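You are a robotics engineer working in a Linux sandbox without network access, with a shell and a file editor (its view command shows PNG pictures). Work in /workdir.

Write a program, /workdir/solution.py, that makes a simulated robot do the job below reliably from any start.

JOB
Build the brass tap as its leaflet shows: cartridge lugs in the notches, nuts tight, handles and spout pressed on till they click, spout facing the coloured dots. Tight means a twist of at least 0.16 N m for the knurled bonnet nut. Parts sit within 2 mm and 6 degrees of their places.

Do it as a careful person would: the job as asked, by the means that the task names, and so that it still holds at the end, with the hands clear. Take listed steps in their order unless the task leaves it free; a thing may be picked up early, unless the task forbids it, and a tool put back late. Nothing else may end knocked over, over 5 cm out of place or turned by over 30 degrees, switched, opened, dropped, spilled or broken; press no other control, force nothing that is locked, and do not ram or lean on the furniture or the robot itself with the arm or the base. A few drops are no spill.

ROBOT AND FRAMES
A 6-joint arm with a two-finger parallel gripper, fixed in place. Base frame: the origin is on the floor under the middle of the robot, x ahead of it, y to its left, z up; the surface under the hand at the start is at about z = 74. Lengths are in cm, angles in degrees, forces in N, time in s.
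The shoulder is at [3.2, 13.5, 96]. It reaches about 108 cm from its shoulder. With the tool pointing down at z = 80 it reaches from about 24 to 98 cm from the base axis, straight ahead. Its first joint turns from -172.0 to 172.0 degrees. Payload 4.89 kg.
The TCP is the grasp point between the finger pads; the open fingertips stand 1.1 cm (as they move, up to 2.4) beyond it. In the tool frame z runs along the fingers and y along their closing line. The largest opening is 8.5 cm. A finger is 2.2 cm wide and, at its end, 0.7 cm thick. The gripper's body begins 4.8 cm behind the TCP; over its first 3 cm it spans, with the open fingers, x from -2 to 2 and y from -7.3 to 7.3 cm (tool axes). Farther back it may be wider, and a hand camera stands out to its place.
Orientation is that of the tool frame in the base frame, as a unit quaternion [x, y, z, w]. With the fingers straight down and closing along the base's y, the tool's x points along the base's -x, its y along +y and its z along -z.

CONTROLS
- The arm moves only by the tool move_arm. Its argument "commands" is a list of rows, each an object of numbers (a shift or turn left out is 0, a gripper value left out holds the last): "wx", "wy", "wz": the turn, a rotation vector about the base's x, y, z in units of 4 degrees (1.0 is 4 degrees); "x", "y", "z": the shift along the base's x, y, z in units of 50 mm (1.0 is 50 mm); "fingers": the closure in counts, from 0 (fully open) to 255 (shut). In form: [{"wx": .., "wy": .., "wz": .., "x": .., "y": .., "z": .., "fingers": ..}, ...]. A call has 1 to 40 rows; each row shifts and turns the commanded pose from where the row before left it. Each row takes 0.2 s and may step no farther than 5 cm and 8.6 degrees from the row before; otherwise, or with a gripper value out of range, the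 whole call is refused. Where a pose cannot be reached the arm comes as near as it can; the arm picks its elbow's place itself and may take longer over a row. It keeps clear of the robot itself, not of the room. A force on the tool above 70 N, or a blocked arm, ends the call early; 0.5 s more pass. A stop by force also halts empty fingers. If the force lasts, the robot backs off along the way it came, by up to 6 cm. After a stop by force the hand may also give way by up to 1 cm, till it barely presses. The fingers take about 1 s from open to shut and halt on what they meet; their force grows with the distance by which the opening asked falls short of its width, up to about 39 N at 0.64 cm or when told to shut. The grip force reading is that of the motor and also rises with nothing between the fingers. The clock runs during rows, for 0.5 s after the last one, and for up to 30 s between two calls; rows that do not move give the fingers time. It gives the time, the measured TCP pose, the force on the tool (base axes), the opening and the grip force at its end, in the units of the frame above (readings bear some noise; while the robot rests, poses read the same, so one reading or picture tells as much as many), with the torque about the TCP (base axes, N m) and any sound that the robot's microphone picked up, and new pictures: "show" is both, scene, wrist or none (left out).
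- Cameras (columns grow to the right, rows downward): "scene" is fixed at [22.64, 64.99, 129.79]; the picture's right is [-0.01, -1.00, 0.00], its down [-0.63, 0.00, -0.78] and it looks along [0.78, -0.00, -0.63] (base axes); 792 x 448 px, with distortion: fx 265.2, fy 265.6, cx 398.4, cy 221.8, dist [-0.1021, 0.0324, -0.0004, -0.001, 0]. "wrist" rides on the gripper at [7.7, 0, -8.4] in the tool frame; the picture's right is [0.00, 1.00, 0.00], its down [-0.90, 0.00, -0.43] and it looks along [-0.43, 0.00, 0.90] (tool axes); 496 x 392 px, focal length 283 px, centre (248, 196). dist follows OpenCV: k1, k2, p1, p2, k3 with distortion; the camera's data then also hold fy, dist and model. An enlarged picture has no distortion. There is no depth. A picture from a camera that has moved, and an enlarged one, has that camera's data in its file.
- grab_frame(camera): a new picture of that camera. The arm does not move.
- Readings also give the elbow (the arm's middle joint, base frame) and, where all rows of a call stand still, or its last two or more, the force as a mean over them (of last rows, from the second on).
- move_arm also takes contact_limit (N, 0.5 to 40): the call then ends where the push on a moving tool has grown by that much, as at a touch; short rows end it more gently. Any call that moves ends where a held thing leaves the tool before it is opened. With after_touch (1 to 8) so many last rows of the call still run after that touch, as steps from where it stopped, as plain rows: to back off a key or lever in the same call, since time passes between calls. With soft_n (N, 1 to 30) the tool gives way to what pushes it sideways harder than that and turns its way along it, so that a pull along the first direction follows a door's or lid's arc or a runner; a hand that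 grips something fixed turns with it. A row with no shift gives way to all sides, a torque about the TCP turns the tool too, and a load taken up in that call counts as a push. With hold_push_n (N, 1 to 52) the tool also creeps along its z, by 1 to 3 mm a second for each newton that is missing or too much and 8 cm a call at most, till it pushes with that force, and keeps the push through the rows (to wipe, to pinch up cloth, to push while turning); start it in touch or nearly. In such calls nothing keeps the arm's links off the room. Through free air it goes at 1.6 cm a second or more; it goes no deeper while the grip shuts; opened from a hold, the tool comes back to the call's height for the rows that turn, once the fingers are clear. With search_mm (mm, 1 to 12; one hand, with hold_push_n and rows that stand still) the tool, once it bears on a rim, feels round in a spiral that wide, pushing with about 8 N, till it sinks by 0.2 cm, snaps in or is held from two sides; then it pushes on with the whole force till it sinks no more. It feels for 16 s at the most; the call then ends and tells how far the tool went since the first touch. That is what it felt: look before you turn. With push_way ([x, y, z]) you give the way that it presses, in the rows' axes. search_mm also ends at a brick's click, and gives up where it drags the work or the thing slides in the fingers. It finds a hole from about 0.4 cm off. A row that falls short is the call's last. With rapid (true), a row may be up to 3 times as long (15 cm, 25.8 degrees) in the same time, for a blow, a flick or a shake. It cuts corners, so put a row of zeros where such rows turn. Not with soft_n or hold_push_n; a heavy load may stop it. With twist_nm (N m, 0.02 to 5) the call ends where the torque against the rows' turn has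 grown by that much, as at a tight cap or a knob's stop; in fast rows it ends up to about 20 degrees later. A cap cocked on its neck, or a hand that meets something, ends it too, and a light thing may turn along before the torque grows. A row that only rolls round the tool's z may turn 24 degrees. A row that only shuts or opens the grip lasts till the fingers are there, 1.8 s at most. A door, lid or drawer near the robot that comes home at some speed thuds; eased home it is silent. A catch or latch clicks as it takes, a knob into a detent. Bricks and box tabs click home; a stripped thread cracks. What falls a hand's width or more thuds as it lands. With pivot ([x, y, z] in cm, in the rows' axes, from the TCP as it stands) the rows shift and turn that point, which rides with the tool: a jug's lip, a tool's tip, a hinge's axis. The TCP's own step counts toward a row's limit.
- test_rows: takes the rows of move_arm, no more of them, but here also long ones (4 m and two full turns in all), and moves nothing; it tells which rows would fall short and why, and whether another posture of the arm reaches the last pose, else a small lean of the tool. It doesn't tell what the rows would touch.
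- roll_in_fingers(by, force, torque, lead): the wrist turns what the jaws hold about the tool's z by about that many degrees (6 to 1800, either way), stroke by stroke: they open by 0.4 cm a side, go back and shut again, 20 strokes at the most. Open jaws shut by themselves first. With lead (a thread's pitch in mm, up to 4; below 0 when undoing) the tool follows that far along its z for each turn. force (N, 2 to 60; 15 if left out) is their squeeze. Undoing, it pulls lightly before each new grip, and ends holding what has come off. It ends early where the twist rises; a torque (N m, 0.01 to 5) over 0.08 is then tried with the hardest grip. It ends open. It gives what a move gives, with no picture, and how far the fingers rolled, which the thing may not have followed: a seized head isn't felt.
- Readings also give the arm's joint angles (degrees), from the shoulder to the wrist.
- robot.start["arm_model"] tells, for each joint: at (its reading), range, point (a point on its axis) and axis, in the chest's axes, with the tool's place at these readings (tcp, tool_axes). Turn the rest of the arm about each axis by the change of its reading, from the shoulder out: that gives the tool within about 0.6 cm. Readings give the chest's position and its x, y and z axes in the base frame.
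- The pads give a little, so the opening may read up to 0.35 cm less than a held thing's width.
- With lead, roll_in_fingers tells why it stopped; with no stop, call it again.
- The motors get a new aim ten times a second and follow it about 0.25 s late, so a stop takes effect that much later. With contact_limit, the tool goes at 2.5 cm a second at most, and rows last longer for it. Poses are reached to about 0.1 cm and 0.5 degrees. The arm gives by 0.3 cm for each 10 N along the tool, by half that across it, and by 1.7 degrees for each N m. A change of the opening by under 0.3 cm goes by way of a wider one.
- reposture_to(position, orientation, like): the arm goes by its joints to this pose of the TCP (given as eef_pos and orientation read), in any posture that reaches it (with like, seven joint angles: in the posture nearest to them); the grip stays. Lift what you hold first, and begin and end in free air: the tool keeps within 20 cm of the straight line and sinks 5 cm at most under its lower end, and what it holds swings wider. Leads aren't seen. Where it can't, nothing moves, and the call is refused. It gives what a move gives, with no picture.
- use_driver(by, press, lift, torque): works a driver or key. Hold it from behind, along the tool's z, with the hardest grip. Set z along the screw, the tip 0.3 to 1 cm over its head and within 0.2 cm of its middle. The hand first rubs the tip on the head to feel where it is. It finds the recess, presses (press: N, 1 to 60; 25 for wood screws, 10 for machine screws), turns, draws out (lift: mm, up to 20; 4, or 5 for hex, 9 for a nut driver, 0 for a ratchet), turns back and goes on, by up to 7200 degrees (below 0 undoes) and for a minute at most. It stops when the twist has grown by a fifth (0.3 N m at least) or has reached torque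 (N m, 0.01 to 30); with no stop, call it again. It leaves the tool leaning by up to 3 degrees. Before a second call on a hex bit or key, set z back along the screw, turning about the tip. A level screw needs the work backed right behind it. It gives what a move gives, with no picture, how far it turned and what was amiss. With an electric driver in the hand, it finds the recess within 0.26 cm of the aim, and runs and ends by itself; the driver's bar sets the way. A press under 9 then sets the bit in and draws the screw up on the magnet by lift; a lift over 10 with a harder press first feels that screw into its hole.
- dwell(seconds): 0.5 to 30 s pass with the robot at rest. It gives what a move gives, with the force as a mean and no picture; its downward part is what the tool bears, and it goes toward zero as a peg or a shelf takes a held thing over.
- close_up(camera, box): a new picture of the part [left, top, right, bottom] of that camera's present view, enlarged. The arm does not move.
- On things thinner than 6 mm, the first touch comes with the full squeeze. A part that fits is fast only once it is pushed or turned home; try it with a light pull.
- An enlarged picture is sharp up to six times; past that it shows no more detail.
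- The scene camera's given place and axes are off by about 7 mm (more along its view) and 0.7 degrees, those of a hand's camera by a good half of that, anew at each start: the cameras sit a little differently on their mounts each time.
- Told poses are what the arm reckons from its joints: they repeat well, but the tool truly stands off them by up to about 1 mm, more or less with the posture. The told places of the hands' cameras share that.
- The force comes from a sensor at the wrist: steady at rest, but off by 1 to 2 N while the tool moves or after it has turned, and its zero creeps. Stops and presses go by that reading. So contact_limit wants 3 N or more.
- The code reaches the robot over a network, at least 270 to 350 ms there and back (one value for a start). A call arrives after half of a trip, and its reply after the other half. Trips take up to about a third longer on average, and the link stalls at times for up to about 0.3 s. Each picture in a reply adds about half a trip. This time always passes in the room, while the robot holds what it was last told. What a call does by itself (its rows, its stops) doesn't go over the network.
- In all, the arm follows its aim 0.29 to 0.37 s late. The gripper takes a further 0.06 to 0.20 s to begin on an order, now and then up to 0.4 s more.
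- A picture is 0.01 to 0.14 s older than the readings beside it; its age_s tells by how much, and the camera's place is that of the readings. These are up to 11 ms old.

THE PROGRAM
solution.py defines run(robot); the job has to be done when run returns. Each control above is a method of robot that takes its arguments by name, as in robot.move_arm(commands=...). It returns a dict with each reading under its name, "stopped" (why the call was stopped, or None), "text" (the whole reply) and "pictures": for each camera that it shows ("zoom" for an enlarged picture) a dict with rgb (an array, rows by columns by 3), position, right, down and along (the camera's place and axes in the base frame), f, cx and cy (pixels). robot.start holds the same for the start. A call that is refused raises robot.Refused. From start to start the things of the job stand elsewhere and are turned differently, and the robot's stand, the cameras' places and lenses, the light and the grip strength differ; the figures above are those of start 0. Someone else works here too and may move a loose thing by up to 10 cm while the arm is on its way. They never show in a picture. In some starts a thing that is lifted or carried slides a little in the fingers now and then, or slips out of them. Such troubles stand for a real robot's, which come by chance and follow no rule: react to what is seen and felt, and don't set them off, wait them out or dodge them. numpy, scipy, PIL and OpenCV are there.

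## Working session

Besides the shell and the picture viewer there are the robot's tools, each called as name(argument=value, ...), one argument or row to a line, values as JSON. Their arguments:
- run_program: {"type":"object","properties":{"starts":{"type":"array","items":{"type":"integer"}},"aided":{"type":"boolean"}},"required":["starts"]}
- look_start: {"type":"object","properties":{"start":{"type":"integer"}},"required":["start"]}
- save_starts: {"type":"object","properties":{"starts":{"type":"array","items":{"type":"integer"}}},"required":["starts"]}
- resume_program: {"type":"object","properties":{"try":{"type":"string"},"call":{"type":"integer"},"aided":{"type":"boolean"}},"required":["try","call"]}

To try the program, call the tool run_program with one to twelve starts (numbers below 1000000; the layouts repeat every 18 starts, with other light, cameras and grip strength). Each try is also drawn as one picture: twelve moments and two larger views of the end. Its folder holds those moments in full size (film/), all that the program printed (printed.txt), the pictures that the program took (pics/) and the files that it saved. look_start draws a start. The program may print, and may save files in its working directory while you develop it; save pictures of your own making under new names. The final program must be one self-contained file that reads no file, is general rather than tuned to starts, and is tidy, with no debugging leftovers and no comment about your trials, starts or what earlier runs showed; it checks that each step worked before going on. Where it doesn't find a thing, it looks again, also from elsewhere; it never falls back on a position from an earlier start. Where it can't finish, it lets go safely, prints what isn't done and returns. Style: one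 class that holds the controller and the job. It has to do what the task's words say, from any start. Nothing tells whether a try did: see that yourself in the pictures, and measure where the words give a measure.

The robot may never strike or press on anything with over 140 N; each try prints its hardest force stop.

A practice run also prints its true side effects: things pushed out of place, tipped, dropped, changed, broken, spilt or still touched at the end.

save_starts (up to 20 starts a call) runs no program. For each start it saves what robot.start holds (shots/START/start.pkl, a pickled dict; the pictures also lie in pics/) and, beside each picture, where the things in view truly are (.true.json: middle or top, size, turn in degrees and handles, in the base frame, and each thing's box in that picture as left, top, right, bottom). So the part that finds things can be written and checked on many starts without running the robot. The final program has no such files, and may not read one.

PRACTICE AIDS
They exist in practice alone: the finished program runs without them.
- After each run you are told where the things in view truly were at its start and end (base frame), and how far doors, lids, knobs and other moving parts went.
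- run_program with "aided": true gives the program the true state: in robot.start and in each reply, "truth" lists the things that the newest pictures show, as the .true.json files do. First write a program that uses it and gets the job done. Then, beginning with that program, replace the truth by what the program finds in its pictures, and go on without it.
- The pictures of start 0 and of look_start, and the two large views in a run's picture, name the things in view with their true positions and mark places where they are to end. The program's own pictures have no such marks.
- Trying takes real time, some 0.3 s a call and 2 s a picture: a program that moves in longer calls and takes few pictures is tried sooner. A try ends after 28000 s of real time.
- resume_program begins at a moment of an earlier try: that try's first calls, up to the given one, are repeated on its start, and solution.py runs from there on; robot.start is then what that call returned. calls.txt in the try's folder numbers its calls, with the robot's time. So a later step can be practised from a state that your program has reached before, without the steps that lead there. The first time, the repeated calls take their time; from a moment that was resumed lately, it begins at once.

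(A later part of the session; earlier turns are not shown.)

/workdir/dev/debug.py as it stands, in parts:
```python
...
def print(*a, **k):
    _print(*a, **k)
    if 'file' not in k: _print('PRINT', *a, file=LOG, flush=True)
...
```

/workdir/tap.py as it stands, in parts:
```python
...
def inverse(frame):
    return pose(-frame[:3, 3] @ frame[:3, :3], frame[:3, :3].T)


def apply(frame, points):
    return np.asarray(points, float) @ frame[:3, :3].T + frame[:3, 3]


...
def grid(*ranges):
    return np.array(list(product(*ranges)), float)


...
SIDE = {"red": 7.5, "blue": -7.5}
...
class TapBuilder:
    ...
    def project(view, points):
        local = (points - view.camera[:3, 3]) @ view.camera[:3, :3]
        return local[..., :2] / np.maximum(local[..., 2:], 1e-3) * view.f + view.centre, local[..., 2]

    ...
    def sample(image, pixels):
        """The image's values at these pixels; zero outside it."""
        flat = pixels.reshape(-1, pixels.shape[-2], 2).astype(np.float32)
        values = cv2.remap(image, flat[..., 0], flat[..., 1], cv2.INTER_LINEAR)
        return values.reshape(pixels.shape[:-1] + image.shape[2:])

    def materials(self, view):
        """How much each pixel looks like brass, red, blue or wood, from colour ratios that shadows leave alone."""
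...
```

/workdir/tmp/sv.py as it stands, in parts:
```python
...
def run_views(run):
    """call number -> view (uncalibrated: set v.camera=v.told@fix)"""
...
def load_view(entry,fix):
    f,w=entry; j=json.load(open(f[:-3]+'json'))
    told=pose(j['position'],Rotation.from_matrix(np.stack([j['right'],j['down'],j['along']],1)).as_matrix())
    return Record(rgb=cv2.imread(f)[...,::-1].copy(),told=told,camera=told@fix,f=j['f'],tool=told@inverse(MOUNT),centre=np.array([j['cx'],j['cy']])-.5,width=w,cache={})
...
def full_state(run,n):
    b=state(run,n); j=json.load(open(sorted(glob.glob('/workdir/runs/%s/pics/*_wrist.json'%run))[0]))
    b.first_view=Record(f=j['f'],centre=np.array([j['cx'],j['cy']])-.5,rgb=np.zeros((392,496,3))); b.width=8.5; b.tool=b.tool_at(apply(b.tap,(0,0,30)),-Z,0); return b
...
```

```bash
cd /workdir && cat src/60_find.py
```

```text
    # ------------------------------------------------------------------ finding the loose parts

    def find_leaflet(self, views):
        """Places the leaflet where its white paper stands out best from the table round its lower end."""
        half = LEAFLET_WIDTH / 2
        inside, outside = (apply(turn(LEAFLET_LEAN * Y), np.vstack([
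            grid((0,), np.arange(-20, 21, 2), (0.1 + inset,)), grid((0,), (inset - half, half - inset), range(1, 12))]))
            for inset in (0.35, -0.45))
        frames = np.array([self.bench @ pose((x, y, 0)) @ turn(yaw * Z) for x, y, yaw in
                           product(np.arange(21.5, 29, 0.4), np.arange(-14, 14, 0.5), range(-7, 8))])
        probes = [apply_each(frames, points) for points in (inside, outside)]
        scores = np.zeros(len(frames))
        for view in views:
            blue = cv2.GaussianBlur(view.rgb[..., 2].astype(np.float32), (0, 0), 1) + 1
            paper, beside = (self.sample(blue, self.project(view, points)[0]) for points in probes)
            scores += np.sum(np.clip(paper - beside, -60, 60) * (np.minimum(paper, beside) > 45), 1)
        if scores.max() > 900:
            self.leaflet = frames[scores.argmax()]

    def covered(self, view, solids, margin):
        """The pixels that these solids may fill."""
        mask = np.zeros(view.rgb.shape[:2], np.uint8)
        rims = ring(np.arange(0, 360, 22.5))
        for middle, half, is_round in solids:
            points = np.vstack([rims - Z, rims + Z]) if is_round else grid(*[np.linspace(-1, 1, 9)] * 3)
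            pixels, depth = self.project(view, apply(middle, points * (half + margin)))
            if np.sum(depth > 2) > 2:
                cv2.fillConvexPoly(mask, cv2.convexHull(np.round(pixels[depth > 2]).astype(np.int32)), 1)
        return mask > 0

    def strangeness(self, view, points, size):
        """How much brass and paint that no known thing explains the view shows round each point."""
        found = {name: image > 0.5 for name, image in self.materials(view).items()}
        body = placed(self.tap, BRASS_BODY + [rod(dot - 0.1 * Z, dot, DOT_RADIUS) for dot in DOTS.values()])
        known = self.covered(view, body + self.solids_of(*self.loose, *self.fitted), 0.35)
        known |= self.covered(view, self.leaflet_solids(), 0.8)
        level = self.tap[2, 3] + 2
        scale = view.f / (view.camera[2, 3] - level + 1)
        telling = (found["brass"] | found["blue"]) & ~known
        count, blobs, _, middles = cv2.connectedComponentsWithStats(
            (telling | (found["red"] | found["glare"]) & ~known).astype(np.uint8))
        depths = np.minimum(self.project(view, self.on_level(view, middles, level))[1], 45)
        areas = [np.bincount(blobs[mask], minlength=count) * (depths / view.f) ** 2 for mask in (telling, found["red"])]
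        keep = (areas[0] > 0.12) | (areas[1] > 4.5)
        keep[0] = False
        shrink = min(1.0, 3 / (size * scale))
        mask = cv2.resize(keep[blobs].astype(np.float32), None, fx=shrink, fy=shrink, interpolation=cv2.INTER_AREA)
        mask = cv2.GaussianBlur(mask, (0, 0), size * scale * shrink, borderType=cv2.BORDER_CONSTANT)
        pixels = (self.project(view, points)[0] + 0.5) * shrink - 0.5
        return np.concatenate([self.sample(mask, piece) for piece in np.array_split(pixels, len(pixels) // 30000 + 1)])

    def survey(self, stations):
        """Looks over these places of the table and takes a close look at everything new there."""
        views = [self.snap() for x, y in stations
                 if self.go_and_see(apply(self.bench, (x, y, BOARD_TOP)), (33, 36, 40), slant=14, rows=(130,))]
        if self.leaflet is None:
            self.find_leaflet(views)
        ground = apply(self.bench, grid(np.arange(-30, 44, 0.4), np.arange(-58, 58, 0.4), (2.4,)))
        ground = np.vstack([ground, apply(self.tap, grid(np.arange(-6, 6.1, 0.4), np.arange(-13, 13.1, 0.4), (7.2,)))])
        ground = ground[distance_to(placed(self.tap, [BLOCK]), ground) > 0]
        only_spout = self.missing() == STEPS[-1:]
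        for size, least in ((4.0, 0.05),) if only_spout else ((4.0, 0.16), (1.2, 0.09)):
            untried = np.ones(len(ground))
            for _ in range(14 * bool(views)):
                if size > 2 and any(part.kind == "spout" for part in self.loose + self.fitted):
                    break
                strange = np.max([self.strangeness(view, ground, size) for view in views], 0) * untried
                if strange.max() < least:
                    break
                spot = ground[strange.argmax()]
                untried *= np.linalg.norm(ground - spot, axis=1) > 2 * size
                self.inspect(spot, size)

    def inspect(self, spot, size):
        """Looks at the thing near a spot from two or three sides and adds it to the loose parts."""
        big, views = size > 2, []
        for slant in (15, 35, 40):
            if not self.go_and_see(spot, (30, 34, 38) if big else (19, 22, 26, 30), avoid=views, slant=slant):
                continue
            views.append(self.zoom(spot, 4.5 * size))
            if len(views) < 3:
                across = np.arange(-3, 3.1, 0.25) * size
                around = spot * (1, 1, 0) + grid(across, across, self.tap[2, 3] + np.arange(1, 12, 0.5))
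                around = around[distance_to(placed(self.tap, [BLOCK]), around) > 0.4]
                strange = np.min([self.strangeness(view, around, size) for view in views], 0)
                if strange.max() < 0.06:
                    return
                spot = around[np.argmax(strange / (1 + (np.linalg.norm(around - spot, axis=1) / (5 * size)) ** 2))]
            if len(views) > 1:
                part = self.identify(spot, views, big)
                if part and (len(views) == 3 or self.doubt < 2 and (big or angle(part.pose[:3, 2], Z) < 4)):
                    self.add_loose(part)
                    return

    def identify(self, spot, views, big):
        """The part that explains the pictures of a spot best, or None if none does."""
        sorts = [(["spout"] if big else ["nut", "collar"], None)]
        near = spot + grid(*[np.arange(-2.4, 2.5, 0.4)] * 2, (0,))
        for colour in () if big else SIDE:
            painted = [self.sample(self.materials(view)[colour], self.project(view, near)[0]).sum() for view in views]
            if max(painted) > 1.5:
                sorts.append((PAINTED, colour))
        found = [(*self.recognise(kinds, colour, spot, views, 5.0 if big else 2.2), colour) for kinds, colour in sorts]
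        kind, frame, verdict, colour = max(found, key=lambda entry: entry[2][0])
        needed = any(kind == other and colour in (side, None) for other, side in self.steps_left())
        return self.new_part(kind, colour, frame) if needed and self.convincing(verdict) else None

    @staticmethod
    def convincing(verdict, on_tap=False):
        """Whether a verdict shows the part; against the tap's own brass fewer of its edges stand out."""
        return verdict[1] > (0.52 if on_tap else 0.62) and verdict[2] > 0.1

    def new_part(self, kind, colour, frame):
        """A part's record, its pose made exact where it stands flat on the table or the board."""
        middle = self.shapes[kind].middle
        for level in self.tap[2, 3] + np.array([0, BOARD_TOP]):
            if angle(frame[:3, 2], Z) < 4 and abs(frame[2, 3] - level) < 0.2:
                frame = turn_about(apply(frame, middle), swing(frame[:3, 2], Z)) @ frame
                frame[2, 3] = (frame[2, 3] + level) / 2
        return Record(kind=kind, colour=colour, pose=frame, side=None)

    def add_loose(self, part):
        self.unseen.pop(part.kind, None)
        self.loose = [other for other in self.loose
                      if np.linalg.norm(self.middle_of(other) - self.middle_of(part)) > 1.5] + [part]

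    def forget(self, part):
        self.last_spot = apply(inverse(self.bench), self.middle_of(part))[:2]
        self.loose = [other for other in self.loose if other is not part]
        self.fitted = [other for other in self.fitted if other is not part]

    def matching(self, kind, side):
        return [part for part in self.loose if part.kind == kind and part.colour in (side, None)]

    def missing(self):
        """The steps left for which no loose part is known."""
        kinds = [kind for kind, _ in self.steps_left()]
        return [(kind, side) for kind, side in self.steps_left()
                if len(self.matching(kind, side)) < (1 if kind in PAINTED else kinds.count(kind))]

    def look_for_parts(self, *rounds):
        """Looks in more and more places until all the parts that are still needed are known."""
        for kind, side in self.missing():
            if kind in self.unseen and (kind, side) in self.missing():
                self.look_on_tap(kind, side)
        for stations in rounds + (STATIONS, OUTER_STATIONS, STATIONS):
            if self.missing():
                self.survey(stations)
        for kind, side in self.missing()[:1]:
            self.look_on_tap(kind, side)

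    def two_views(self, spot, radius):
        views = []
        self.set_fingers(FULL_OPENING)
        for _ in range(2):
            if self.go_and_see(spot, (28, 32, 36) if radius > 6 else (17, 20, 24), avoid=views, slant=45):
                views.append(self.zoom(spot, radius))
        return views

    def look_on_tap(self, kind, side):
        """Looks for a part on the tap's posts and between them, where a survey can't tell it from the body."""
        colour, big = side if kind in PAINTED else None, kind == "spout"
        meets, rests, _ = LEVELS[kind]
        if big:
            ways_up = [turn(heading * Z) for heading in range(0, 360, 30)]
        else:
            ways_up = [np.eye(4), turn_about(self.shapes[kind].middle, 180 * X)]
        posts = sorted((0, *SIDE.values()), key=lambda y: abs(y - SIDE.get(side, 0)))
        for y in posts[:1] if big else posts + [y / 2 for y in posts if y]:
            post = y in posts
            spot = apply(self.tap, (-4, 0, 24) if big else (0, y, POST_TOP + 0.5 if post else PLATE_TOP + 1.5))
            views = self.two_views(spot, 18 if big else 6)
            if not views:
                continue
            levels = (meets, rests) if post else (PLATE_TOP,)
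            guesses = [self.tap @ pose((0, y, level)) @ way for level, way in product(levels, ways_up)]
            _, frame, verdict = self.recognise([kind], colour, spot, views, 3.5, guesses)
            part = self.new_part(kind, colour, frame)
            if verdict[0] > 15 and self.convincing(verdict, on_tap=True):
                self.add_loose(part)
                return
```

```bash
cd /workdir && cat src/70_handle.py
```

```text
    # ------------------------------------------------------------------ picking up and putting down

    def holds_for(self, kind):
        """Ways to hold a part, from its top, its side or its foot, each with a cost for the handling that it takes."""
        if kind == "spout":
            ways = [(GRIPS[kind], False, -lean, abs(lean - 45) + 60 * (lean > 60)) for lean in (45, 35, 55, 90, 120)]
        else:
            ways = [(GRIPS[kind], False, 0, 0)]
            for side in (1, -1):
                ways += [(GRIPS[kind], False, side * lean, cost) for lean, cost in LEANING_GRIP_COSTS.items()]
                ways += [(GRIPS_FROM_FOOT[kind], True, side * lean, 130 + lean) for lean in (40, 50)]
        holds = []
        for ((width, low, high), from_foot, lean, cost), aside in product(ways, (0, -0.15, 0.15, -0.4, 0.4, -0.7, 0.7)):
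            tip = self.fingertip(width)
            depth = pose(high * Z) @ turn(180 * Y) if from_foot else pose(low * Z)
            fingertips = depth @ pose((aside, 0, PAD_HALF * abs(np.sin(np.radians(lean)))))
            tool = fingertips @ turn((180 + lean) * Y) @ pose(-tip * Z)
            axis = apply(inverse(tool), np.arange(low, high, 0.05)[:, None] * Z)
            pinched = axis[(np.abs(axis[:, 0]) < PAD_HALF) & (axis[:, 2] < tip - 0.01)]
            if len(pinched) > 9 and (lean or not aside):
                firmness = min(0.05 * len(pinched), 1.2) + 2 * min(tip - pinched[:, 2].mean(), 0.6)
                pinch = apply(tool, pinched.mean(0))
                holds.append(Record(tool=tool, width=width, pinch=pinch, cost=cost - 20 * firmness))
        shape = self.shapes[kind]
        for side, aside in product((90, -90), (0, -0.5, 0.5)) if kind != "spout" else ():
            width, cost = shape.height, END_TO_END_COST + 10 * abs(aside)
            tool = pose(shape.middle) @ turn(90 * Z) @ turn(side * X) @ pose((aside, 0, 0.6 - self.fingertip(width)))
            holds.append(Record(tool=tool, width=width, pinch=shape.middle, cost=cost))
        return holds

    def grips_for(self, part):
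        """All grips on a part where it lies: its holds, turned round its axis."""
        spins = {"spout": [90, 270, 70, 110, 250, 290], "cartridge": [0, 180, 12, -12, 168, 192]}.get(part.kind, [])
        if part.kind != "spout":
            spins += list(np.degrees(np.arctan2(part.pose[2, 1], part.pose[2, 0])) + np.arange(0, 360, 15))
        grips = []
        for hold, spin in product(self.holds_for(part.kind), spins):
            askew, cost = abs((spin + 90) % 180 - 90), hold.cost
            if part.kind == "spout":
                cost += 90 - askew
            elif part.kind == "cartridge" and hold.tool[2, 2] < -0.99:
                cost += askew / 2 if askew < 25 else 70
            grips.append(Record(kind=part.kind, in_hand=inverse(turn(spin * Z) @ hold.tool), width=hold.width,
                                pinch=hold.pinch, cost=cost))
        return grips

    def plan_grips(self, part):
        """The grips that the hand can get to, best first, with their opening and the way back to hover."""
        grips = self.grips_for(part)
        tools = part.pose @ np.linalg.inv([grip.in_hand for grip in grips])
        tilts = angle(tools[:, :3, 2], -Z)
        costs = [grip.cost for grip in grips] + 2 * np.maximum(tilts - 42, 0) + np.abs(self.roll_of(tools)) / 14
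        costs += self.dice.uniform(0, 10 * max(self.doubt - 1, 0), len(grips))
        usable = self.arm_joints(tools)[4] & (tilts < 63)
        solids = self.obstacles(without=part)
        for width in dict.fromkeys(grip.width for grip in grips):
            order = [i for i in np.argsort(costs) if usable[i] and grips[i].width == width]
            for first in range(0, len(order), 100):
                batch, plans = order[first:first + 100], []
                for (spare, surcharge), upward in product(((2.0, 0), (0.8, 8)), (False, True)):
                    gaps, backs = self.room_to_grip(tools[batch], solids, width, width + spare, upward)
                    plans += [(costs[i] + surcharge + upward - 25 * min(gap, 0.8), grips[i], width + spare, back)
                              for i, gap, back in zip(batch, gaps, backs) if gap > 0]
                for _, grip, opening, back in sorted(plans, key=lambda plan: plan[0]):
                    if self.can_go_on(grip, part):
                        yield grip, opening, back

    def room_to_grip(self, tools, solids, width, opening, upward):
        """The gap that the open hand keeps on its way in to each grip (negative if blocked), and that way."""
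        closing = tools[:, :3, 1]
        backs = unit(Z - closing * closing[:, 2:]) if upward else -tools[:, :3, 2]
        balls = self.hand_balls(opening)
        lowest = np.min(tools[:, 2, :3] @ balls[:, :3].T + tools[:, 2, 3:] - balls[:, 3], 1)
        backs = backs * np.maximum(6.0, (self.tap[2, 3] + CLUTTER_TOP + 0.6 - lowest) / backs[:, 2])[:, None]
        gaps = self.clearance(tools, solids, width) - 0.03
        for share, needed in ((0, 0.03), (0.1, 0.1), (0.25, 0.2), (0.5, 0.3), (0.75, 0.3), (1, 0.5)):
            alive = np.flatnonzero(gaps > 0)
            backed = tools[alive]
            backed[:, :3, 3] += backs[alive] * share
            gap = self.clearance(backed, solids, opening)
            gaps[alive] = np.where(gap < needed, -1, gap if share <= 0.1 else np.minimum(gaps[alive], gap))
        return gaps, backs

    def can_go_on(self, grip, part):
        """Whether a part in this grip can be mounted, or else put down for a better one."""
        return self.fit_to_mount(grip) or self.way_to_stand(grip, part) is not None

    def fit_to_mount(self, part):
        """Whether the part sits in the hand so that it can go on the tap without a new grip."""
        if part.kind == "spout":
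            return bool(self.ways_to_seat(part, "middle"))
        upright = angle(part.in_hand[:3, 2], -Z) < (4 if part.kind == "nut" else 9)
        return upright and (part.kind != "cartridge" or abs(part.in_hand[0, 0]) > 0.8)

    def pick_up(self, part):
        """Grips a loose part, after a last look from just above it, and lifts it."""
        shape = self.shapes[part.kind]
        for (grip, opening, back), _ in zip(self.plan_grips(part), range(12)):
            if self.travel(pose(back) @ part.pose @ inverse(grip.in_hand)):
                break
        else:
            self.forget(part)
            raise RuntimeError(f"there is no clear way to the {part.kind}")
        self.set_fingers(max(opening, 6.5))
        sight, radius = (6 * Z, 9) if part.kind == "spout" else (shape.middle, 4.5)
        view = self.zoom(apply(part.pose, sight), radius)
        screens = self.screens_near(part.pose[:3, 3])
        prior = (part.pose, shape.middle, np.eye(4), (0.3, 0.3, 0.02, 0.3, 0.3, 2))
        seen = self.refine(part.kind, part.pose, [view], (0.25, 0.15, 0.1, 0.07, 0.05), screens, prior, lugs=True)
        verdict = self.judge(part.kind, part.colour, seen, [view], screens)
        if not (self.convincing(verdict) or verdict[2] > 0.8) or np.abs(seen - part.pose).max() > 0.5:
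            self.forget(part)
            raise RuntimeError(f"the {part.kind} is no longer where it was seen")
        part.pose = seen
        self.set_fingers(opening)
        tool = part.pose @ inverse(grip.in_hand)
        self.move(pose(4.5 * unit(back)) @ tool, step=2)
        if not self.approach(tool, 0.45):
            self.forget(part)
            raise RuntimeError(f"the fingers met something on the way to the {part.kind}")
        self.set_fingers(0)
        if abs(self.width - grip.width + 0.08) > 0.35:
            self.forget(part)
            self.set_fingers(opening)
            raise RuntimeError(f"the fingers did not close on the {part.kind} as planned")
        on_post = self.gap_to_posts(part.pose[:3, 3]) < 0
        if on_post and not self.pull_off(part):
            self.set_fingers(opening)
            raise RuntimeError(f"the {part.kind} doesn't come off its post")
        self.forget(part)
        part.in_hand, part.width, part.pinch, part.side, self.held = grip.in_hand, grip.width, grip.pinch, None, part
        self.withdraw(6.0 if on_post else 3.0)
        self.look_in_hand(part)

    def pull_off(self, part):
        """Pulls the gripped part too lightly to lift the tap, undoing it if it is a nut; returns whether it came."""
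        for _ in range(4):
            if self.move(pose(1.2 * Z) @ self.tool, step=0.1, contact_limit=8 if part.kind == "nut" else 14):
                return True
            if part.kind != "nut":
                break
            self.take_reading(self.robot.roll_in_fingers(by=-720, force=20, torque=2 * NUT_TORQUE, lead=-NUT_PITCH_MM))
            self.set_fingers(0)
        return False

    def look_in_hand(self, part):
        """Measures how the held part sits between the fingers; returns whether the picture showed it."""
        shape = self.shapes[part.kind]
        if self.width < part.width - 0.6:
            self.take_reading(self.robot.dwell(seconds=1.5))
            if self.width < 0.3:
                self.lose_hold()
        sight, radius = (2.5 * Z, 4.5) if part.kind == "spout" else (shape.middle, 3.3)
        view = self.zoom(apply(self.tool @ part.in_hand, sight), radius)
        expected, pinch = view.tool @ part.in_hand, part.pinch
        as_gripped = [(0, 0, 0)], [0], (0.3, 0.1, 0.06, 1, 2, 6)
        slid = grid((-0.5, 0, 0.5), (0,), (-0.5, 0, 0.5, 1)), (-12, 0, 12), (1, 0.1, 1, 1.5, 10, 6)
        found = []
        for shifts, pitches, spreads in (as_gripped, slid):
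            prior = (expected, pinch, view.tool, spreads)
            for shift, pitch in product(shifts, pitches):
                frame = turn_about(apply(expected, pinch), pitch * view.tool[:3, 1]) @ expected
                frame = pose(view.tool[:3, :3] @ shift) @ frame
                frame = self.refine(part.kind, frame, [view], (0.35, 0.25, 0.15, 0.1, 0.07, 0.05), prior=prior)
                found.append((self.judge(part.kind, part.colour, frame, [view]), frame, spreads))
            verdict, frame, spreads = max(found, key=lambda entry: entry[0][0])
            if verdict[1] > 0.75 and verdict[2] > 0.2:
                break
        if part.kind == "cartridge":
            frame = self.align_lugs(part.colour, frame, [view], span=30)
            prior = (frame, pinch, view.tool, spreads)
            frame = self.refine(part.kind, frame, [view], (0.05, 0.05, 0.04), prior=prior, lugs=True)
        if part.kind == "spout":
            frame = self.align_outlet(frame, self.snap())
        seen = self.convincing(verdict) or verdict[1] > 0.88
        if seen:
            part.in_hand = inverse(view.tool) @ frame
        return seen

    def way_to_stand(self, load, part=None, ease=0):
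        """A tool pose that puts the load on a free bit of the board, upright or else on its side, or None.

        With ease, the tool leans so many degrees less than it takes to set the load down square.
        """
        axis = load.in_hand[:3, 2]
        lying = angle(axis, -Z) > 62
        up = unit(axis[2] * axis - Z) if lying else axis
        if load.kind == "spout":
            up, lying = -np.sign(load.in_hand[2, 1]) * load.in_hand[:3, 1], False
        up = apply(turn(unit(swing(up, -Z)) * min(ease, angle(up, -Z))), up)
        level = turn(swing(up, Z))
        points = apply(level @ load.in_hand, self.shapes[load.kind].hull)
        foot = np.r_[(points.min(0) + points.max(0))[:2] / 2, points[:, 2].min()]
        skin = apply(load.in_hand, self.shapes[load.kind].sparse_skin)
        solids = self.obstacles(without=part)
        spots = apply(self.bench, grid(range(-5, 18, 2), range(-33, 34, 2), (BOARD_TOP,)))
        room = distance_to(solids[2:], spots + Z)
        reach = np.linalg.norm((spots - SHOULDER)[:, :2], axis=1)
        trip = np.linalg.norm(spots - self.tool[:3, 3], axis=1)
        costs = np.maximum(reach - 72, 0) + trip / 12 - 3 * np.minimum(room, 7)
        for spot in spots[np.argsort(costs)[:20]]:
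            tools = np.array([pose(spot) @ turn(spin * Z) @ pose(-foot) @ level for spin in range(0, 360, 20)])
            gaps = np.min([self.clearance(pose(rise * Z) @ tools, solids, load.width + 1.5, False)
                           for rise in (0.5, 4, 8)], 0)
            gaps = np.minimum(gaps, distance_to(solids[2:], apply_each(tools, skin)).min(1))
            tops = tools[:, :3, :3] @ axis
            if lying:
                reaches = np.arange(6, 25, 3.0)
                next_grip = spot + 2 * Z + unit(tops + Z)[:, None] * reaches[:, None]
                gaps = np.minimum(gaps, (distance_to(solids[2:], next_grip) - np.minimum(0.7 * reaches, 8)).min(1))
            if gaps.max() > 0.55:
                outward = np.abs(tops @ unit((spot - SHOULDER) * (1, 1, 0)))
                merits = 5 * np.minimum(gaps, 0.8) - np.abs(self.roll_of(tools)) / 90 - 3 * outward
                return tools[np.argmax(np.where(gaps > 0.55, merits, -99))]
        return None

    def put_down(self, part):
        """Stands the held part on the board and lets go of it."""
        for ease in (0, 5, 10, 90):
            tool = self.way_to_stand(part, ease=ease)
            if tool is not None and self.travel(pose(CLUTTER_TOP * Z) @ tool):
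                break
        else:
            raise RuntimeError(f"there is no place to put the {part.kind} down")
        if self.approach(pose(1.5 * Z) @ tool, 0.5):
            self.move(pose(-1.0 * Z) @ tool, step=0.1, contact_limit=3.5)
        self.let_go(part)
        self.forget(part)
        self.set_fingers(FULL_OPENING)
        self.inspect(self.middle_of(part), 4.0 if part.kind == "spout" else 1.2)

    def let_go(self, part):
        self.release(part, 1.6)
        self.withdraw(6.0)

    def release(self, part, spare):
        part.pose, self.held = self.tool @ part.in_hand, None
        self.add_loose(part)
        self.set_fingers(part.width + spare)
```

```bash
cd /workdir && cat src/80_job.py src/90_run.py; cat build.sh
```

```text
    # ------------------------------------------------------------------ the assembly

    def seat_of(self, kind, side):
        return self.tap @ pose((0, SIDE.get(side, 0), LEVELS[kind][2])) @ turn((kind == "cartridge") * 90 * Z)

    def foot_level(self, part):
        return (self.tool @ part.in_hand)[2, 3] - self.tap[2, 3]

    def ways_to_seat(self, part, side):
        """The part's final poses for which the hand has room, best first."""
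        spins = {"cartridge": (0, 180), "spout": (0,)}.get(part.kind, range(0, 360, 15))
        seats = np.array([self.seat_of(part.kind, side) @ turn(spin * Z) for spin in spins])
        tools = seats @ inverse(part.in_hand)
        solids = [solid for solid in self.obstacles() if distance_to([solid], seats[0, :3, 3]) > 2.6]
        gaps = np.min([self.clearance(pose(rise * Z) @ tools, solids, part.width + 1.6, with_load=False)
                       for rise in (0, 3, 6)], 0)
        costs = np.abs(self.roll_of(tools)) / 60 - np.minimum(gaps, 2)
        return [seats[i] for i in np.argsort(costs) if gaps[i] > 0.3]

    def lower_onto_tap(self, part, side):
        """Takes the held part over its place and lowers it until it rests there."""
        meets, rests, home = LEVELS[part.kind]

        def tool_for(level):
            return pose((level - home) * Z) @ seat @ inverse(part.in_hand)

        for seat in self.ways_to_seat(part, side)[:4]:
            if self.travel(tool_for(meets + 2.5)):
                break
        else:
            raise RuntimeError(f"there is no clear way to the place of the {part.kind}")
        if not self.look_in_hand(part) or not self.fit_to_mount(part):
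            raise RuntimeError(f"the {part.kind} has shifted in the fingers")
        self.clicked = False
        self.move(tool_for(meets + 0.6), step=0.7)
        if self.move(tool_for(home - 0.5), step=0.14, contact_limit=5) and not self.clicked:
            raise RuntimeError(f"the {part.kind} meets nothing where its place should be")
        for _ in range(3):
            if self.foot_level(part) < rests + 0.22 or self.clicked:
                return
            self.take_reading(self.robot.move_arm(commands=[{}] * 10, hold_push_n=11, search_mm=4, push_way=[0, 0, -1]))
        if self.foot_level(part) > rests + 0.22 and not self.clicked:
            raise RuntimeError(f"the {part.kind} does not go down to its place")

    def drop_lugs(self, part):
        """Turns the cartridge to and fro under a light push until its lugs sink into the notches or catch in them."""
        for sweep in (10, -30, 40, 0):
            if self.foot_level(part) < LEVELS["cartridge"][2] + 0.14:
                return
            if not self.send([(0 * Z, np.sign(sweep) * Z)] * abs(sweep), hold_push_n=5, twist_nm=0.1):
                return
        raise RuntimeError("the cartridge's lugs don't find the notches")

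    def click_home(self, part):
        """Presses a handle or the spout on, harder each time, until it clicks."""
        for force in (6, 10, 16):
            if not self.clicked:
                self.move(pose(-0.8 * Z) @ self.tool, step=0.06, contact_limit=force)
        if not self.clicked:
            raise RuntimeError(f"the {part.kind} doesn't click")

    def screw_down(self, part):
        """Grips the nut anew, square to its thread, and turns it; returns whether it came tight."""
        self.release(part, 1.0)
        square = turn_about(self.tool[:3, 3], swing(self.tool[:3, 2], -Z)) @ self.tool
        square[:2, 3] = self.seat_of("nut", part.side)[:2, 3]
        self.move(pose(0.6 * Z) @ square)
        self.move(square)
        for _ in range(4):
            self.take_reading(self.robot.roll_in_fingers(by=1440, force=20, torque=NUT_TORQUE, lead=NUT_PITCH_MM))
            if self.reply["stopped"]:
                break
        tight = "torque asked for" in (self.reply["stopped"] or "")
        part.pose = self.seat_of("nut", part.side)
        self.withdraw(6.0)
        return tight

    def mount(self, part, side):
        """Puts the held part in its place and lets go; returns whether it was made fast as it should be."""
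        self.lower_onto_tap(part, side)
        part.side = side
        if part.kind == "nut":
            return self.screw_down(part)
        if part.kind == "cartridge":
            self.drop_lugs(part)
        if part.kind in CLICKING:
            self.click_home(part)
        self.let_go(part)
        return self.clicked or part.kind not in CLICKING

    def check_seat(self, part):
        """Measures a part on the tap from two sides; it counts as fitted only if it sits in its place."""
        seat, shape = self.seat_of(part.kind, part.side), self.shapes[part.kind]
        big = part.kind == "spout"
        views = self.two_views(apply(seat, shape.height * 0.65 * Z - big * BEND_RADIUS * X), 13 if big else 3.8)
        self.forget(part)
        screens = self.screens_near(seat[:3, 3])
        windows = (0.5, 0.35, 0.25) * big + (0.15, 0.1, 0.07, 0.05)
        frames = [self.refine(part.kind, pose(rise * Z) @ part.pose, views, windows, screens) for rise in (0, 0.3, 0.6)]
        found = [(self.judge(part.kind, part.colour, frame, views, screens), frame) for frame in frames]
        verdict, part.pose = max(found, key=lambda entry: entry[0][0])
        if views and not self.convincing(verdict, on_tap=True):
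            self.lose_track(part)
            raise RuntimeError(f"the {part.kind} is not to be seen in its place")
        error = inverse(seat) @ part.pose
        turned = np.linalg.norm(turn_of(error)) if big else angle(error[:3, 2], Z)
        if error[2, 3] > 0.18 or np.linalg.norm(error[:2, 3]) > (0.4 if big else 0.25) or turned > 5:
            self.add_loose(part)
            raise RuntimeError(f"the {part.kind} doesn't sit in its place")
        self.fitted.append(part)

    def take_part(self, kind, side):
        """Finds a part and gets it into the hand in a grip that suits its place, putting it down to change grips."""
        for _ in range(4):
            self.look_for_parts([self.last_spot])
            if not self.matching(kind, side):
                raise LookupError(f"the {kind} is nowhere to be seen")
            part = min(self.matching(kind, side), key=lambda part: (not part.side, angle(part.pose[:3, 2], Z)))
            self.pick_up(part)
            if self.fit_to_mount(part):
                return part
            self.put_down(part)
        raise RuntimeError(f"no grip on the {kind} suits its place")

    def fit_part(self, kind, side):
        """One try at a step of the leaflet."""
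        part = self.take_part(kind, side)
        if not self.mount(part, side):
            raise RuntimeError(f"the {kind} isn't fast")
        self.check_seat(part)

    def steps_left(self):
        done = [(part.kind, part.side) for part in self.fitted]
        return [(kind, side) for kind, side in STEPS if (kind, side) not in done]

    def recover(self):
        """After a setback: gets the hand out of the way, empty and open, and makes sure where the tap is."""
        part = self.held
        self.withdraw(6.0 if part else 3.0)
        if part:
            part.side = None
            self.look_in_hand(part)
            self.put_down(part)
        self.locate_tap()

    def assemble(self):
        """Works through the leaflet, trying a step again after a setback, and rechecks the handles at the end."""
        setbacks, troubled = dict.fromkeys(STEPS, 0), False
        while self.steps_left() and setbacks[self.steps_left()[0]] < TRIES_PER_STEP and self.knocks < 2:
            step = self.steps_left()[0]
            self.doubt = setbacks[step]
            try:
                if not self.surveyed:
                    self.start_up()
                elif troubled:
                    self.recover()
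                troubled = False
                self.fit_part(*step)
                if not self.steps_left():
                    for part in [part for part in self.fitted if part.kind == "handle"]:
                        self.check_seat(part)
            except (RuntimeError, self.robot.Refused) as trouble:
                print(f"Setback: {trouble}.")
                setbacks[step] += 1
                troubled = True

    def leave(self):
        """Sets down whatever is still in the hand and takes the hand well clear of the tap."""
        part = self.held
        try:
            self.withdraw()
            if part:
                self.put_down(part)
        finally:
            if self.held:
                self.move(pose((self.tap[2, 3] - self.tool[2, 3]) * Z) @ self.tool, step=0.3, contact_limit=5)
                self.let_go(part)
        self.set_fingers(FULL_OPENING)
        any(self.travel(self.tool_at(apply(self.bench, spot), -Z, 0)) for spot in RESTING_SPOTS)

    def start_up(self):
        self.locate_tap()
        self.bench = self.tap
        self.survey(STATIONS)
        self.surveyed = True

    def build(self):
        for stage in (self.assemble, self.leave):
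            try:
                stage()
            except (RuntimeError, LookupError, self.robot.Refused) as trouble:
                print(f"Stopped: {trouble}.")
            if self.tap is None:
                break
        left = [f"{side} {kind}" for kind, side in self.steps_left()]
        print("Not done: " + ", ".join(left) if left else "The tap is built.")


def run(robot):
    TapBuilder(robot).build()
#!/bin/bash
cd /workdir; cat src/*.py > tap.py; cat tap.py "$@" > solution.py; python3 -c "import ast;ast.parse(open('solution.py').read())"
```

```bash
cd /workdir && cat tmp/sv.py && cat tmp/c15.py && cat tmp/ed.py && ls runs/032_start4 runs/032_start5 | head -40
```

```text
import sys,pickle,glob,cv2,numpy as np
sys.path.insert(0,'/workdir')
from tap import *
def builder():
    b=TapBuilder.__new__(TapBuilder); b.shapes={k:make_shape(k) for k in OUTLINES}; b.loose=[]; b.fitted=[]; b.held=None; b.leaflet=None; b.unseen={}; b.doubt=0; b.dice=np.random.default_rng(0); return b
def view(d): return Record(rgb=cv2.imdecode(d['jpg'],1),cache={},**{k:v for k,v in d.items() if k!='jpg'})
def saved(pat,what,kind=None):
    for f in sorted(glob.glob(pat+'/saved.pkl')):
        for e in pickle.load(open(f,'rb')):
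            if e['what']==what and kind in (None,e.get('kind')): yield f.split('/')[-2],e
def draw(b,kind,F,v,screens=()):
    im=v.rgb.copy(); e=b.edges_of(b.shapes[kind],F,v,list(screens),True)
    if len(e):
        px,n,L,sc=b.across_edges(v,e)
        for p,nn,l,q in zip(px,n,L,sc):
            t=nn[::-1]*(1,-1)*l*q*.25
            cv2.line(im,tuple(np.round((p-t)*16).astype(int)),tuple(np.round((p+t)*16).astype(int)),(0,255,0),1,cv2.LINE_AA,4)
    return im[...,::-1]
def yaw(F): return np.degrees(np.arctan2(F[1,0],F[0,0]))
import json,re,os
def run_views(run):
    """call number -> view (uncalibrated: set v.camera=v.told@fix)"""
    d='/workdir/runs/'+run; out={}; w=8.5; calls={'close_up':[],'grab_frame':[]}
    for l in open(d+'/log.txt'):
        m=re.match(r'  (\d+) (\w+)',l)
        if m:
            x=re.search(r' w ([\d.]+)',l)
            if x: w=float(x[1])
            if m[2] in calls: calls[m[2]].append((int(m[1]),w))
    for name,pat in (('close_up','*_zoom.png'),('grab_frame','*_wrist.png')):
        fs=sorted(glob.glob(d+'/pics/'+pat),key=lambda f:int(os.path.basename(f).split('_')[0]))[-len(calls[name]):]
        for (n,w),f in zip(calls[name],fs): out[n]=(f,w)
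    return out
def load_view(entry,fix):
    f,w=entry; j=json.load(open(f[:-3]+'json'))
    told=pose(j['position'],Rotation.from_matrix(np.stack([j['right'],j['down'],j['along']],1)).as_matrix())
    return Record(rgb=cv2.imread(f)[...,::-1].copy(),told=told,camera=told@fix,f=j['f'],tool=told@inverse(MOUNT),centre=np.array([j['cx'],j['cy']])-.5,width=w,cache={})
def state(run,n):
    b=builder(); st=pickle.load(open('/workdir/runs/%s/states.pkl'%run,'rb')); k=max(x for x in st if x<=n); b.__dict__.update(pickle.loads(st[k])); b.__dict__.setdefault('bench',b.tap); return b
def full_state(run,n):
    b=state(run,n); j=json.load(open(sorted(glob.glob('/workdir/runs/%s/pics/*_wrist.json'%run))[0]))
    b.first_view=Record(f=j['f'],centre=np.array([j['cx'],j['cy']])-.5,rgb=np.zeros((392,496,3))); b.width=8.5; b.tool=b.tool_at(apply(b.tap,(0,0,30)),-Z,0); return b
def inspections(run,pat):
    """(line, calls) of each IDENT line matching pat"""
    last=[]
    for l in open('/workdir/runs/%s/log.txt'%run):
        if l.startswith('INSPECT'): last=[]
        m=re.match(r'  (\d+) close_up',l)
        if m: last.append(int(m[1]))
        if l.startswith('IDENT') and re.search(pat,l): yield l.strip(),list(last)
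def ident(run,line,calls):
    b=full_state(run,calls[0]); V=run_views(run); vs=[load_view(V[n],b.camera_fix) for n in calls]; spot=apply(b.tap,eval(line[6:line.index(']')+1]))
    return b,vs,spot
import sys; sys.path.insert(0,'/workdir/tmp')
from sv import *
run='032_start5'; V=run_views(run); L=open('/workdir/runs/%s/log.txt'%run).read().split('\n')
i0=[i for i,l in enumerate(L) if l.startswith('LOOK_ON_TAP nut')][0]; b=full_state(run,200); b.surveyed=True
# survey views
views=[]; size=1.2; k=0; ims=[]
for i in range(i0,len(L)):
    l=L[i]
    if l.startswith('SURVEY'):
        calls=[]
        for m in L[i+1:]:
            if not m.startswith('  '): break
            if 'grab_frame' in m: calls.append(int(m.split()[0]))
        vs=[load_view(V[n],b.camera_fix) for n in calls]
        ground = apply(b.bench, grid(np.arange(-30, 44, 0.4), np.arange(-58, 58, 0.4), (2.4,)))
        ground = np.vstack([ground, apply(b.tap, grid(np.arange(-6, 6.1, 0.4), np.arange(-13, 13.1, 0.4), (7.2,)))])
        ground = ground[distance_to(placed(b.tap, [BLOCK]), ground) > 0]
        s=np.max([b.strangeness(v,ground,size) for v in vs],0); out=[]
        for _ in range(5):
            spot=ground[s.argmax()]; out.append((apply(inverse(b.tap),spot).round(1).tolist(),round(float(s.max()),2))); s=s*(np.linalg.norm(ground-spot,axis=1)>2*size)
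        print('SURVEY',out)
    if l.startswith('INSPECT') and k<7:
        k+=1; spot=np.array(eval(l[8:l.index(']')+1])); calls=[]
        for m in L[i+1:]:
            if m.startswith(('INSPECT','SURVEY','LOOK')): break
            if 'close_up' in m: calls.append(int(m.split()[0]))
        views=[]
        for n in calls:
            views.append(load_view(V[n],b.camera_fix))
            if k==1: ims.append(views[-1].rgb[...,::-1])
            if len(views)<3:
                across = np.arange(-3, 3.1, 0.25) * size
                around = spot * (1, 1, 0) + grid(across, across, b.tap[2, 3] + np.arange(1, 12, 0.5))
                around = around[distance_to(placed(b.tap, [BLOCK]), around) > 0.4]
                strange = np.min([b.strangeness(view, around, size) for view in views], 0)
                if strange.max()<.06: print('  nothing'); break
                spot = around[np.argmax(strange / (1 + (np.linalg.norm(around - spot, axis=1) / (5 * size)) ** 2))]
            if len(views)>1:
                p=b.identify(spot,views,False); print('  ',k,len(views),apply(inverse(b.tap),spot).round(1),p and (p.kind,apply(inverse(b.tap),b.middle_of(p)).round(1),angle(p.pose[:3,2],Z).round()))
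                if p and len(views)==3:
                    b.loose.append(p); g=next(b.plan_grips(p),None); b.loose.pop(); print('     grip',g and angle(g[0].in_hand[:3,2],-Z))
run='032_start4'; V=run_views(run)
for l,c in list(inspections(run,'3 None'))[-2:]: print(l,c); ims+=[cv2.imread(V[n][0]) for n in c]
L=open('/workdir/runs/%s/log.txt'%run).read().split('LOOK_ON_TAP spout')
for part in L[1:]:
    c=[int(x) for x in re.findall(r'  (\d+) close_up',part)[:2]]; print(c); ims+=[cv2.imread(V[n][0]) for n in c]
ims=[cv2.resize(np.ascontiguousarray(i),None,fx=.6,fy=.6,interpolation=cv2.INTER_AREA) for i in ims]
while len(ims)%5: ims.append(ims[0]*0)
cv2.imwrite('/workdir/tmp/m.jpg',np.vstack([np.hstack(ims[i:i+5]) for i in range(0,len(ims),5)]))
def sub(p,*pairs):
    p='/workdir/'+p; s=open(p).read()
    for a,b in pairs:
        assert s.count(a)==1,(p,s.count(a),a); s=s.replace(a,b)
    open(p,'w').write(s)
def between(p,a,b,new):
    p='/workdir/'+p; s=open(p).read(); i=s.index(a); j=s.index(b,i) if b else len(s); open(p,'w').write(s[:i]+new+s[j:])
runs/032_start4:
calls.txt
film
film.png
log.txt
pics
printed.txt
saved.pkl
solution.py
states.pkl
v091_hand_cartridge.jpg
v093_hand_cartridge.jpg
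v103_seat_cartridge.jpg
v113_hand_cartridge.jpg
v140_hand_cartridge.jpg
v163_hand_cartridge.jpg
v188_hand_cartridge.jpg
v192_hand_cartridge.jpg
v203_seat_cartridge.jpg
v213_hand_nut.jpg
v216_hand_nut.jpg
v230_seat_nut.jpg
v261_hand_nut.jpg
v316_hand_nut.jpg
v342_hand_nut.jpg
v367_hand_nut.jpg
v370_hand_nut.jpg
v384_seat_nut.jpg
v395_hand_handle.jpg
v397_hand_handle.jpg
v407_seat_handle.jpg
v417_hand_handle.jpg
v440_hand_handle.jpg
v464_hand_handle.jpg
v467_hand_handle.jpg
v477_seat_handle.jpg
v487_hand_collar.jpg
v511_hand_collar.jpg
v513_hand_collar.jpg
v523_seat_collar.jpg
```

View /workdir/tmp/m.jpg

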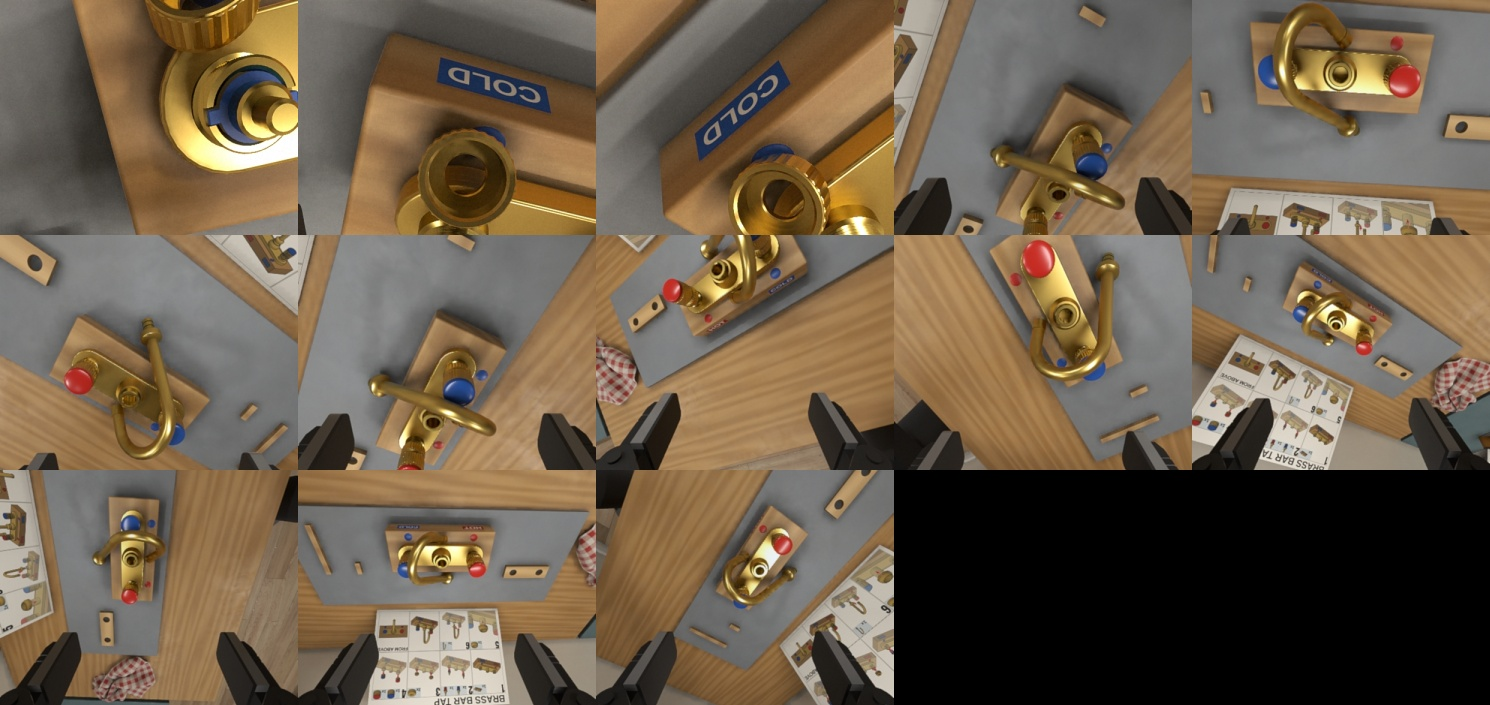

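```bash
cd /workdir && export OMP_NUM_THREADS=1 OPENBLAS_NUM_THREADS=1 && cat > tmp/c16.py <<'E'
import sys; sys.path.insert(0,'/workdir/tmp')
from sv import *
for run in ('032_start5','032_start4','032_start13'):
    V=run_views(run); b=full_state(run,200); k=0
    for n in sorted(V):
        v=load_view(V[n],b.camera_fix); c=apply(inverse(b.tap),v.camera[:3,3])
        if c[0]>-11: continue
        m=b.materials(v); g=grid((-5.5,),np.arange(-12.5,12.5,.05),np.arange(1.2,5.3,.05))
        px=b.project(v,apply(b.tap,g))[0]
        out=[]
        for col in SIDE:
            s=np.concatenate([b.sample(m[col],p) for p in np.array_split(px,3)])>.5
            if s.sum()>500: out.append((col,np.percentile(g[s],[1,99],axis=0)[:,1:].round(2).T.tolist()))
        if out: print(run,n,c.round(0),out); k+=1
        if k>4: break
E
python3 tmp/c16.py; grep -n "INSPECT\|IDENT\|LOOK_ON\|Setback\|RECOG" runs/032_start4/log.txt | tail -30
```

```text
032_start5 2 [-29.  32.  42.] [('red', [[5.25, 9.1], [2.75, 4.05]])]
032_start5 6 [-26.  21.  44.] [('red', [[5.15, 9.9], [2.75, 4.2]])]
032_start5 10 [-13.   0.  25.] [('red', [[5.1, 10.05], [2.15, 4.2]])]
032_start5 11 [-13.   0.  25.] [('blue', [[-10.1, -5.1], [2.15, 4.1]])]
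032_start5 22 [-22.  -0.  28.] [('red', [[5.05, 10.0], [2.3, 4.25]])]
032_start4 6 [-26.  16.  43.] [('red', [[5.05, 9.85], [2.2, 3.7]])]
032_start4 8 [-12.  -0.  24.] [('red', [[5.1, 10.1], [2.15, 4.15]])]
032_start4 9 [-12.  -0.  24.] [('blue', [[-10.05, -5.1], [2.25, 4.15]])]
032_start4 20 [-22.  -0.  27.] [('red', [[5.05, 10.0], [2.3, 4.25]])]
032_start4 21 [-22.  -0.  27.] [('blue', [[-10.0, -5.05], [2.35, 4.25]])]
032_start13 4 [-13.  -0.  25.] [('red', [[5.1, 10.1], [2.15, 4.15]])]
032_start13 5 [-13.  -0.  25.] [('blue', [[-10.05, -5.1], [2.2, 4.15]])]
032_start13 16 [-21.  -0.  27.] [('red', [[5.05, 10.0], [2.3, 4.25]])]
032_start13 17 [-21.  -0.  27.] [('blue', [[-10.0, -5.05], [2.3, 4.25]])]
032_start13 61 [-15.  12.  21.] [('red', [[6.87, 9.9], [2.05, 4.0]])]
457:IDENT [-3.3, 21.4, 3.0] 3 ('nut', None, 89.9)
484:INSPECT [61.0, 37.6, 76.0] 1.2
489:IDENT [-0.9, 21.0, 2.0] 2 ('nut', None, 0.0)
492:IDENT [-0.9, 21.0, 2.0] 3 ('nut', None, 0.0)
590:INSPECT [56.9, 37.5, 76.9] 1.2
595:IDENT [-5.0, 20.9, 3.5] 2 ('handle', 'blue', 0.0)
611:PRINT Setback: the handle left the fingers.
625:INSPECT [57.1, 37.8, 76.4] 1.2
630:IDENT [-5.1, 20.6, 3.0] 2 ('handle', 'blue', 0.0)
680:PRINT Setback: the collar left the fingers.
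694:INSPECT [78.7, 6.9, 76.4] 1.2
699:IDENT [17.4, -9.6, 2.0] 2 ('collar', None, 0.0)
752:PRINT Setback: the spout left the fingers.
767:LOOK_ON_TAP spout middle
795:INSPECT [68.3, 15.7, 76.4] 4.0
796:INSPECT [72.7, 22.5, 76.4] 4.0
820:INSPECT [74.7, 6.5, 76.4] 4.0
823:INSPECT [73.5, 22.9, 76.4] 4.0
826:INSPECT [67.5, 10.1, 76.4] 4.0
834:IDENT [6.6, 0.6, 5.5] 2 None
837:IDENT [6.6, 0.6, 5.5] 3 None
838:INSPECT [80.7, 26.5, 76.4] 4.0
852:INSPECT [68.3, 15.7, 76.4] 4.0
853:INSPECT [69.0, 3.7, 76.4] 4.0
860:INSPECT [71.8, -3.9, 76.4] 4.0
865:INSPECT [63.1, 9.3, 76.4] 4.0
873:IDENT [-4.8, -2.2, 8.0] 2 None
877:IDENT [-4.8, -2.2, 8.0] 3 None
878:INSPECT [72.7, 22.5, 76.4] 4.0
882:LOOK_ON_TAP spout middle
```

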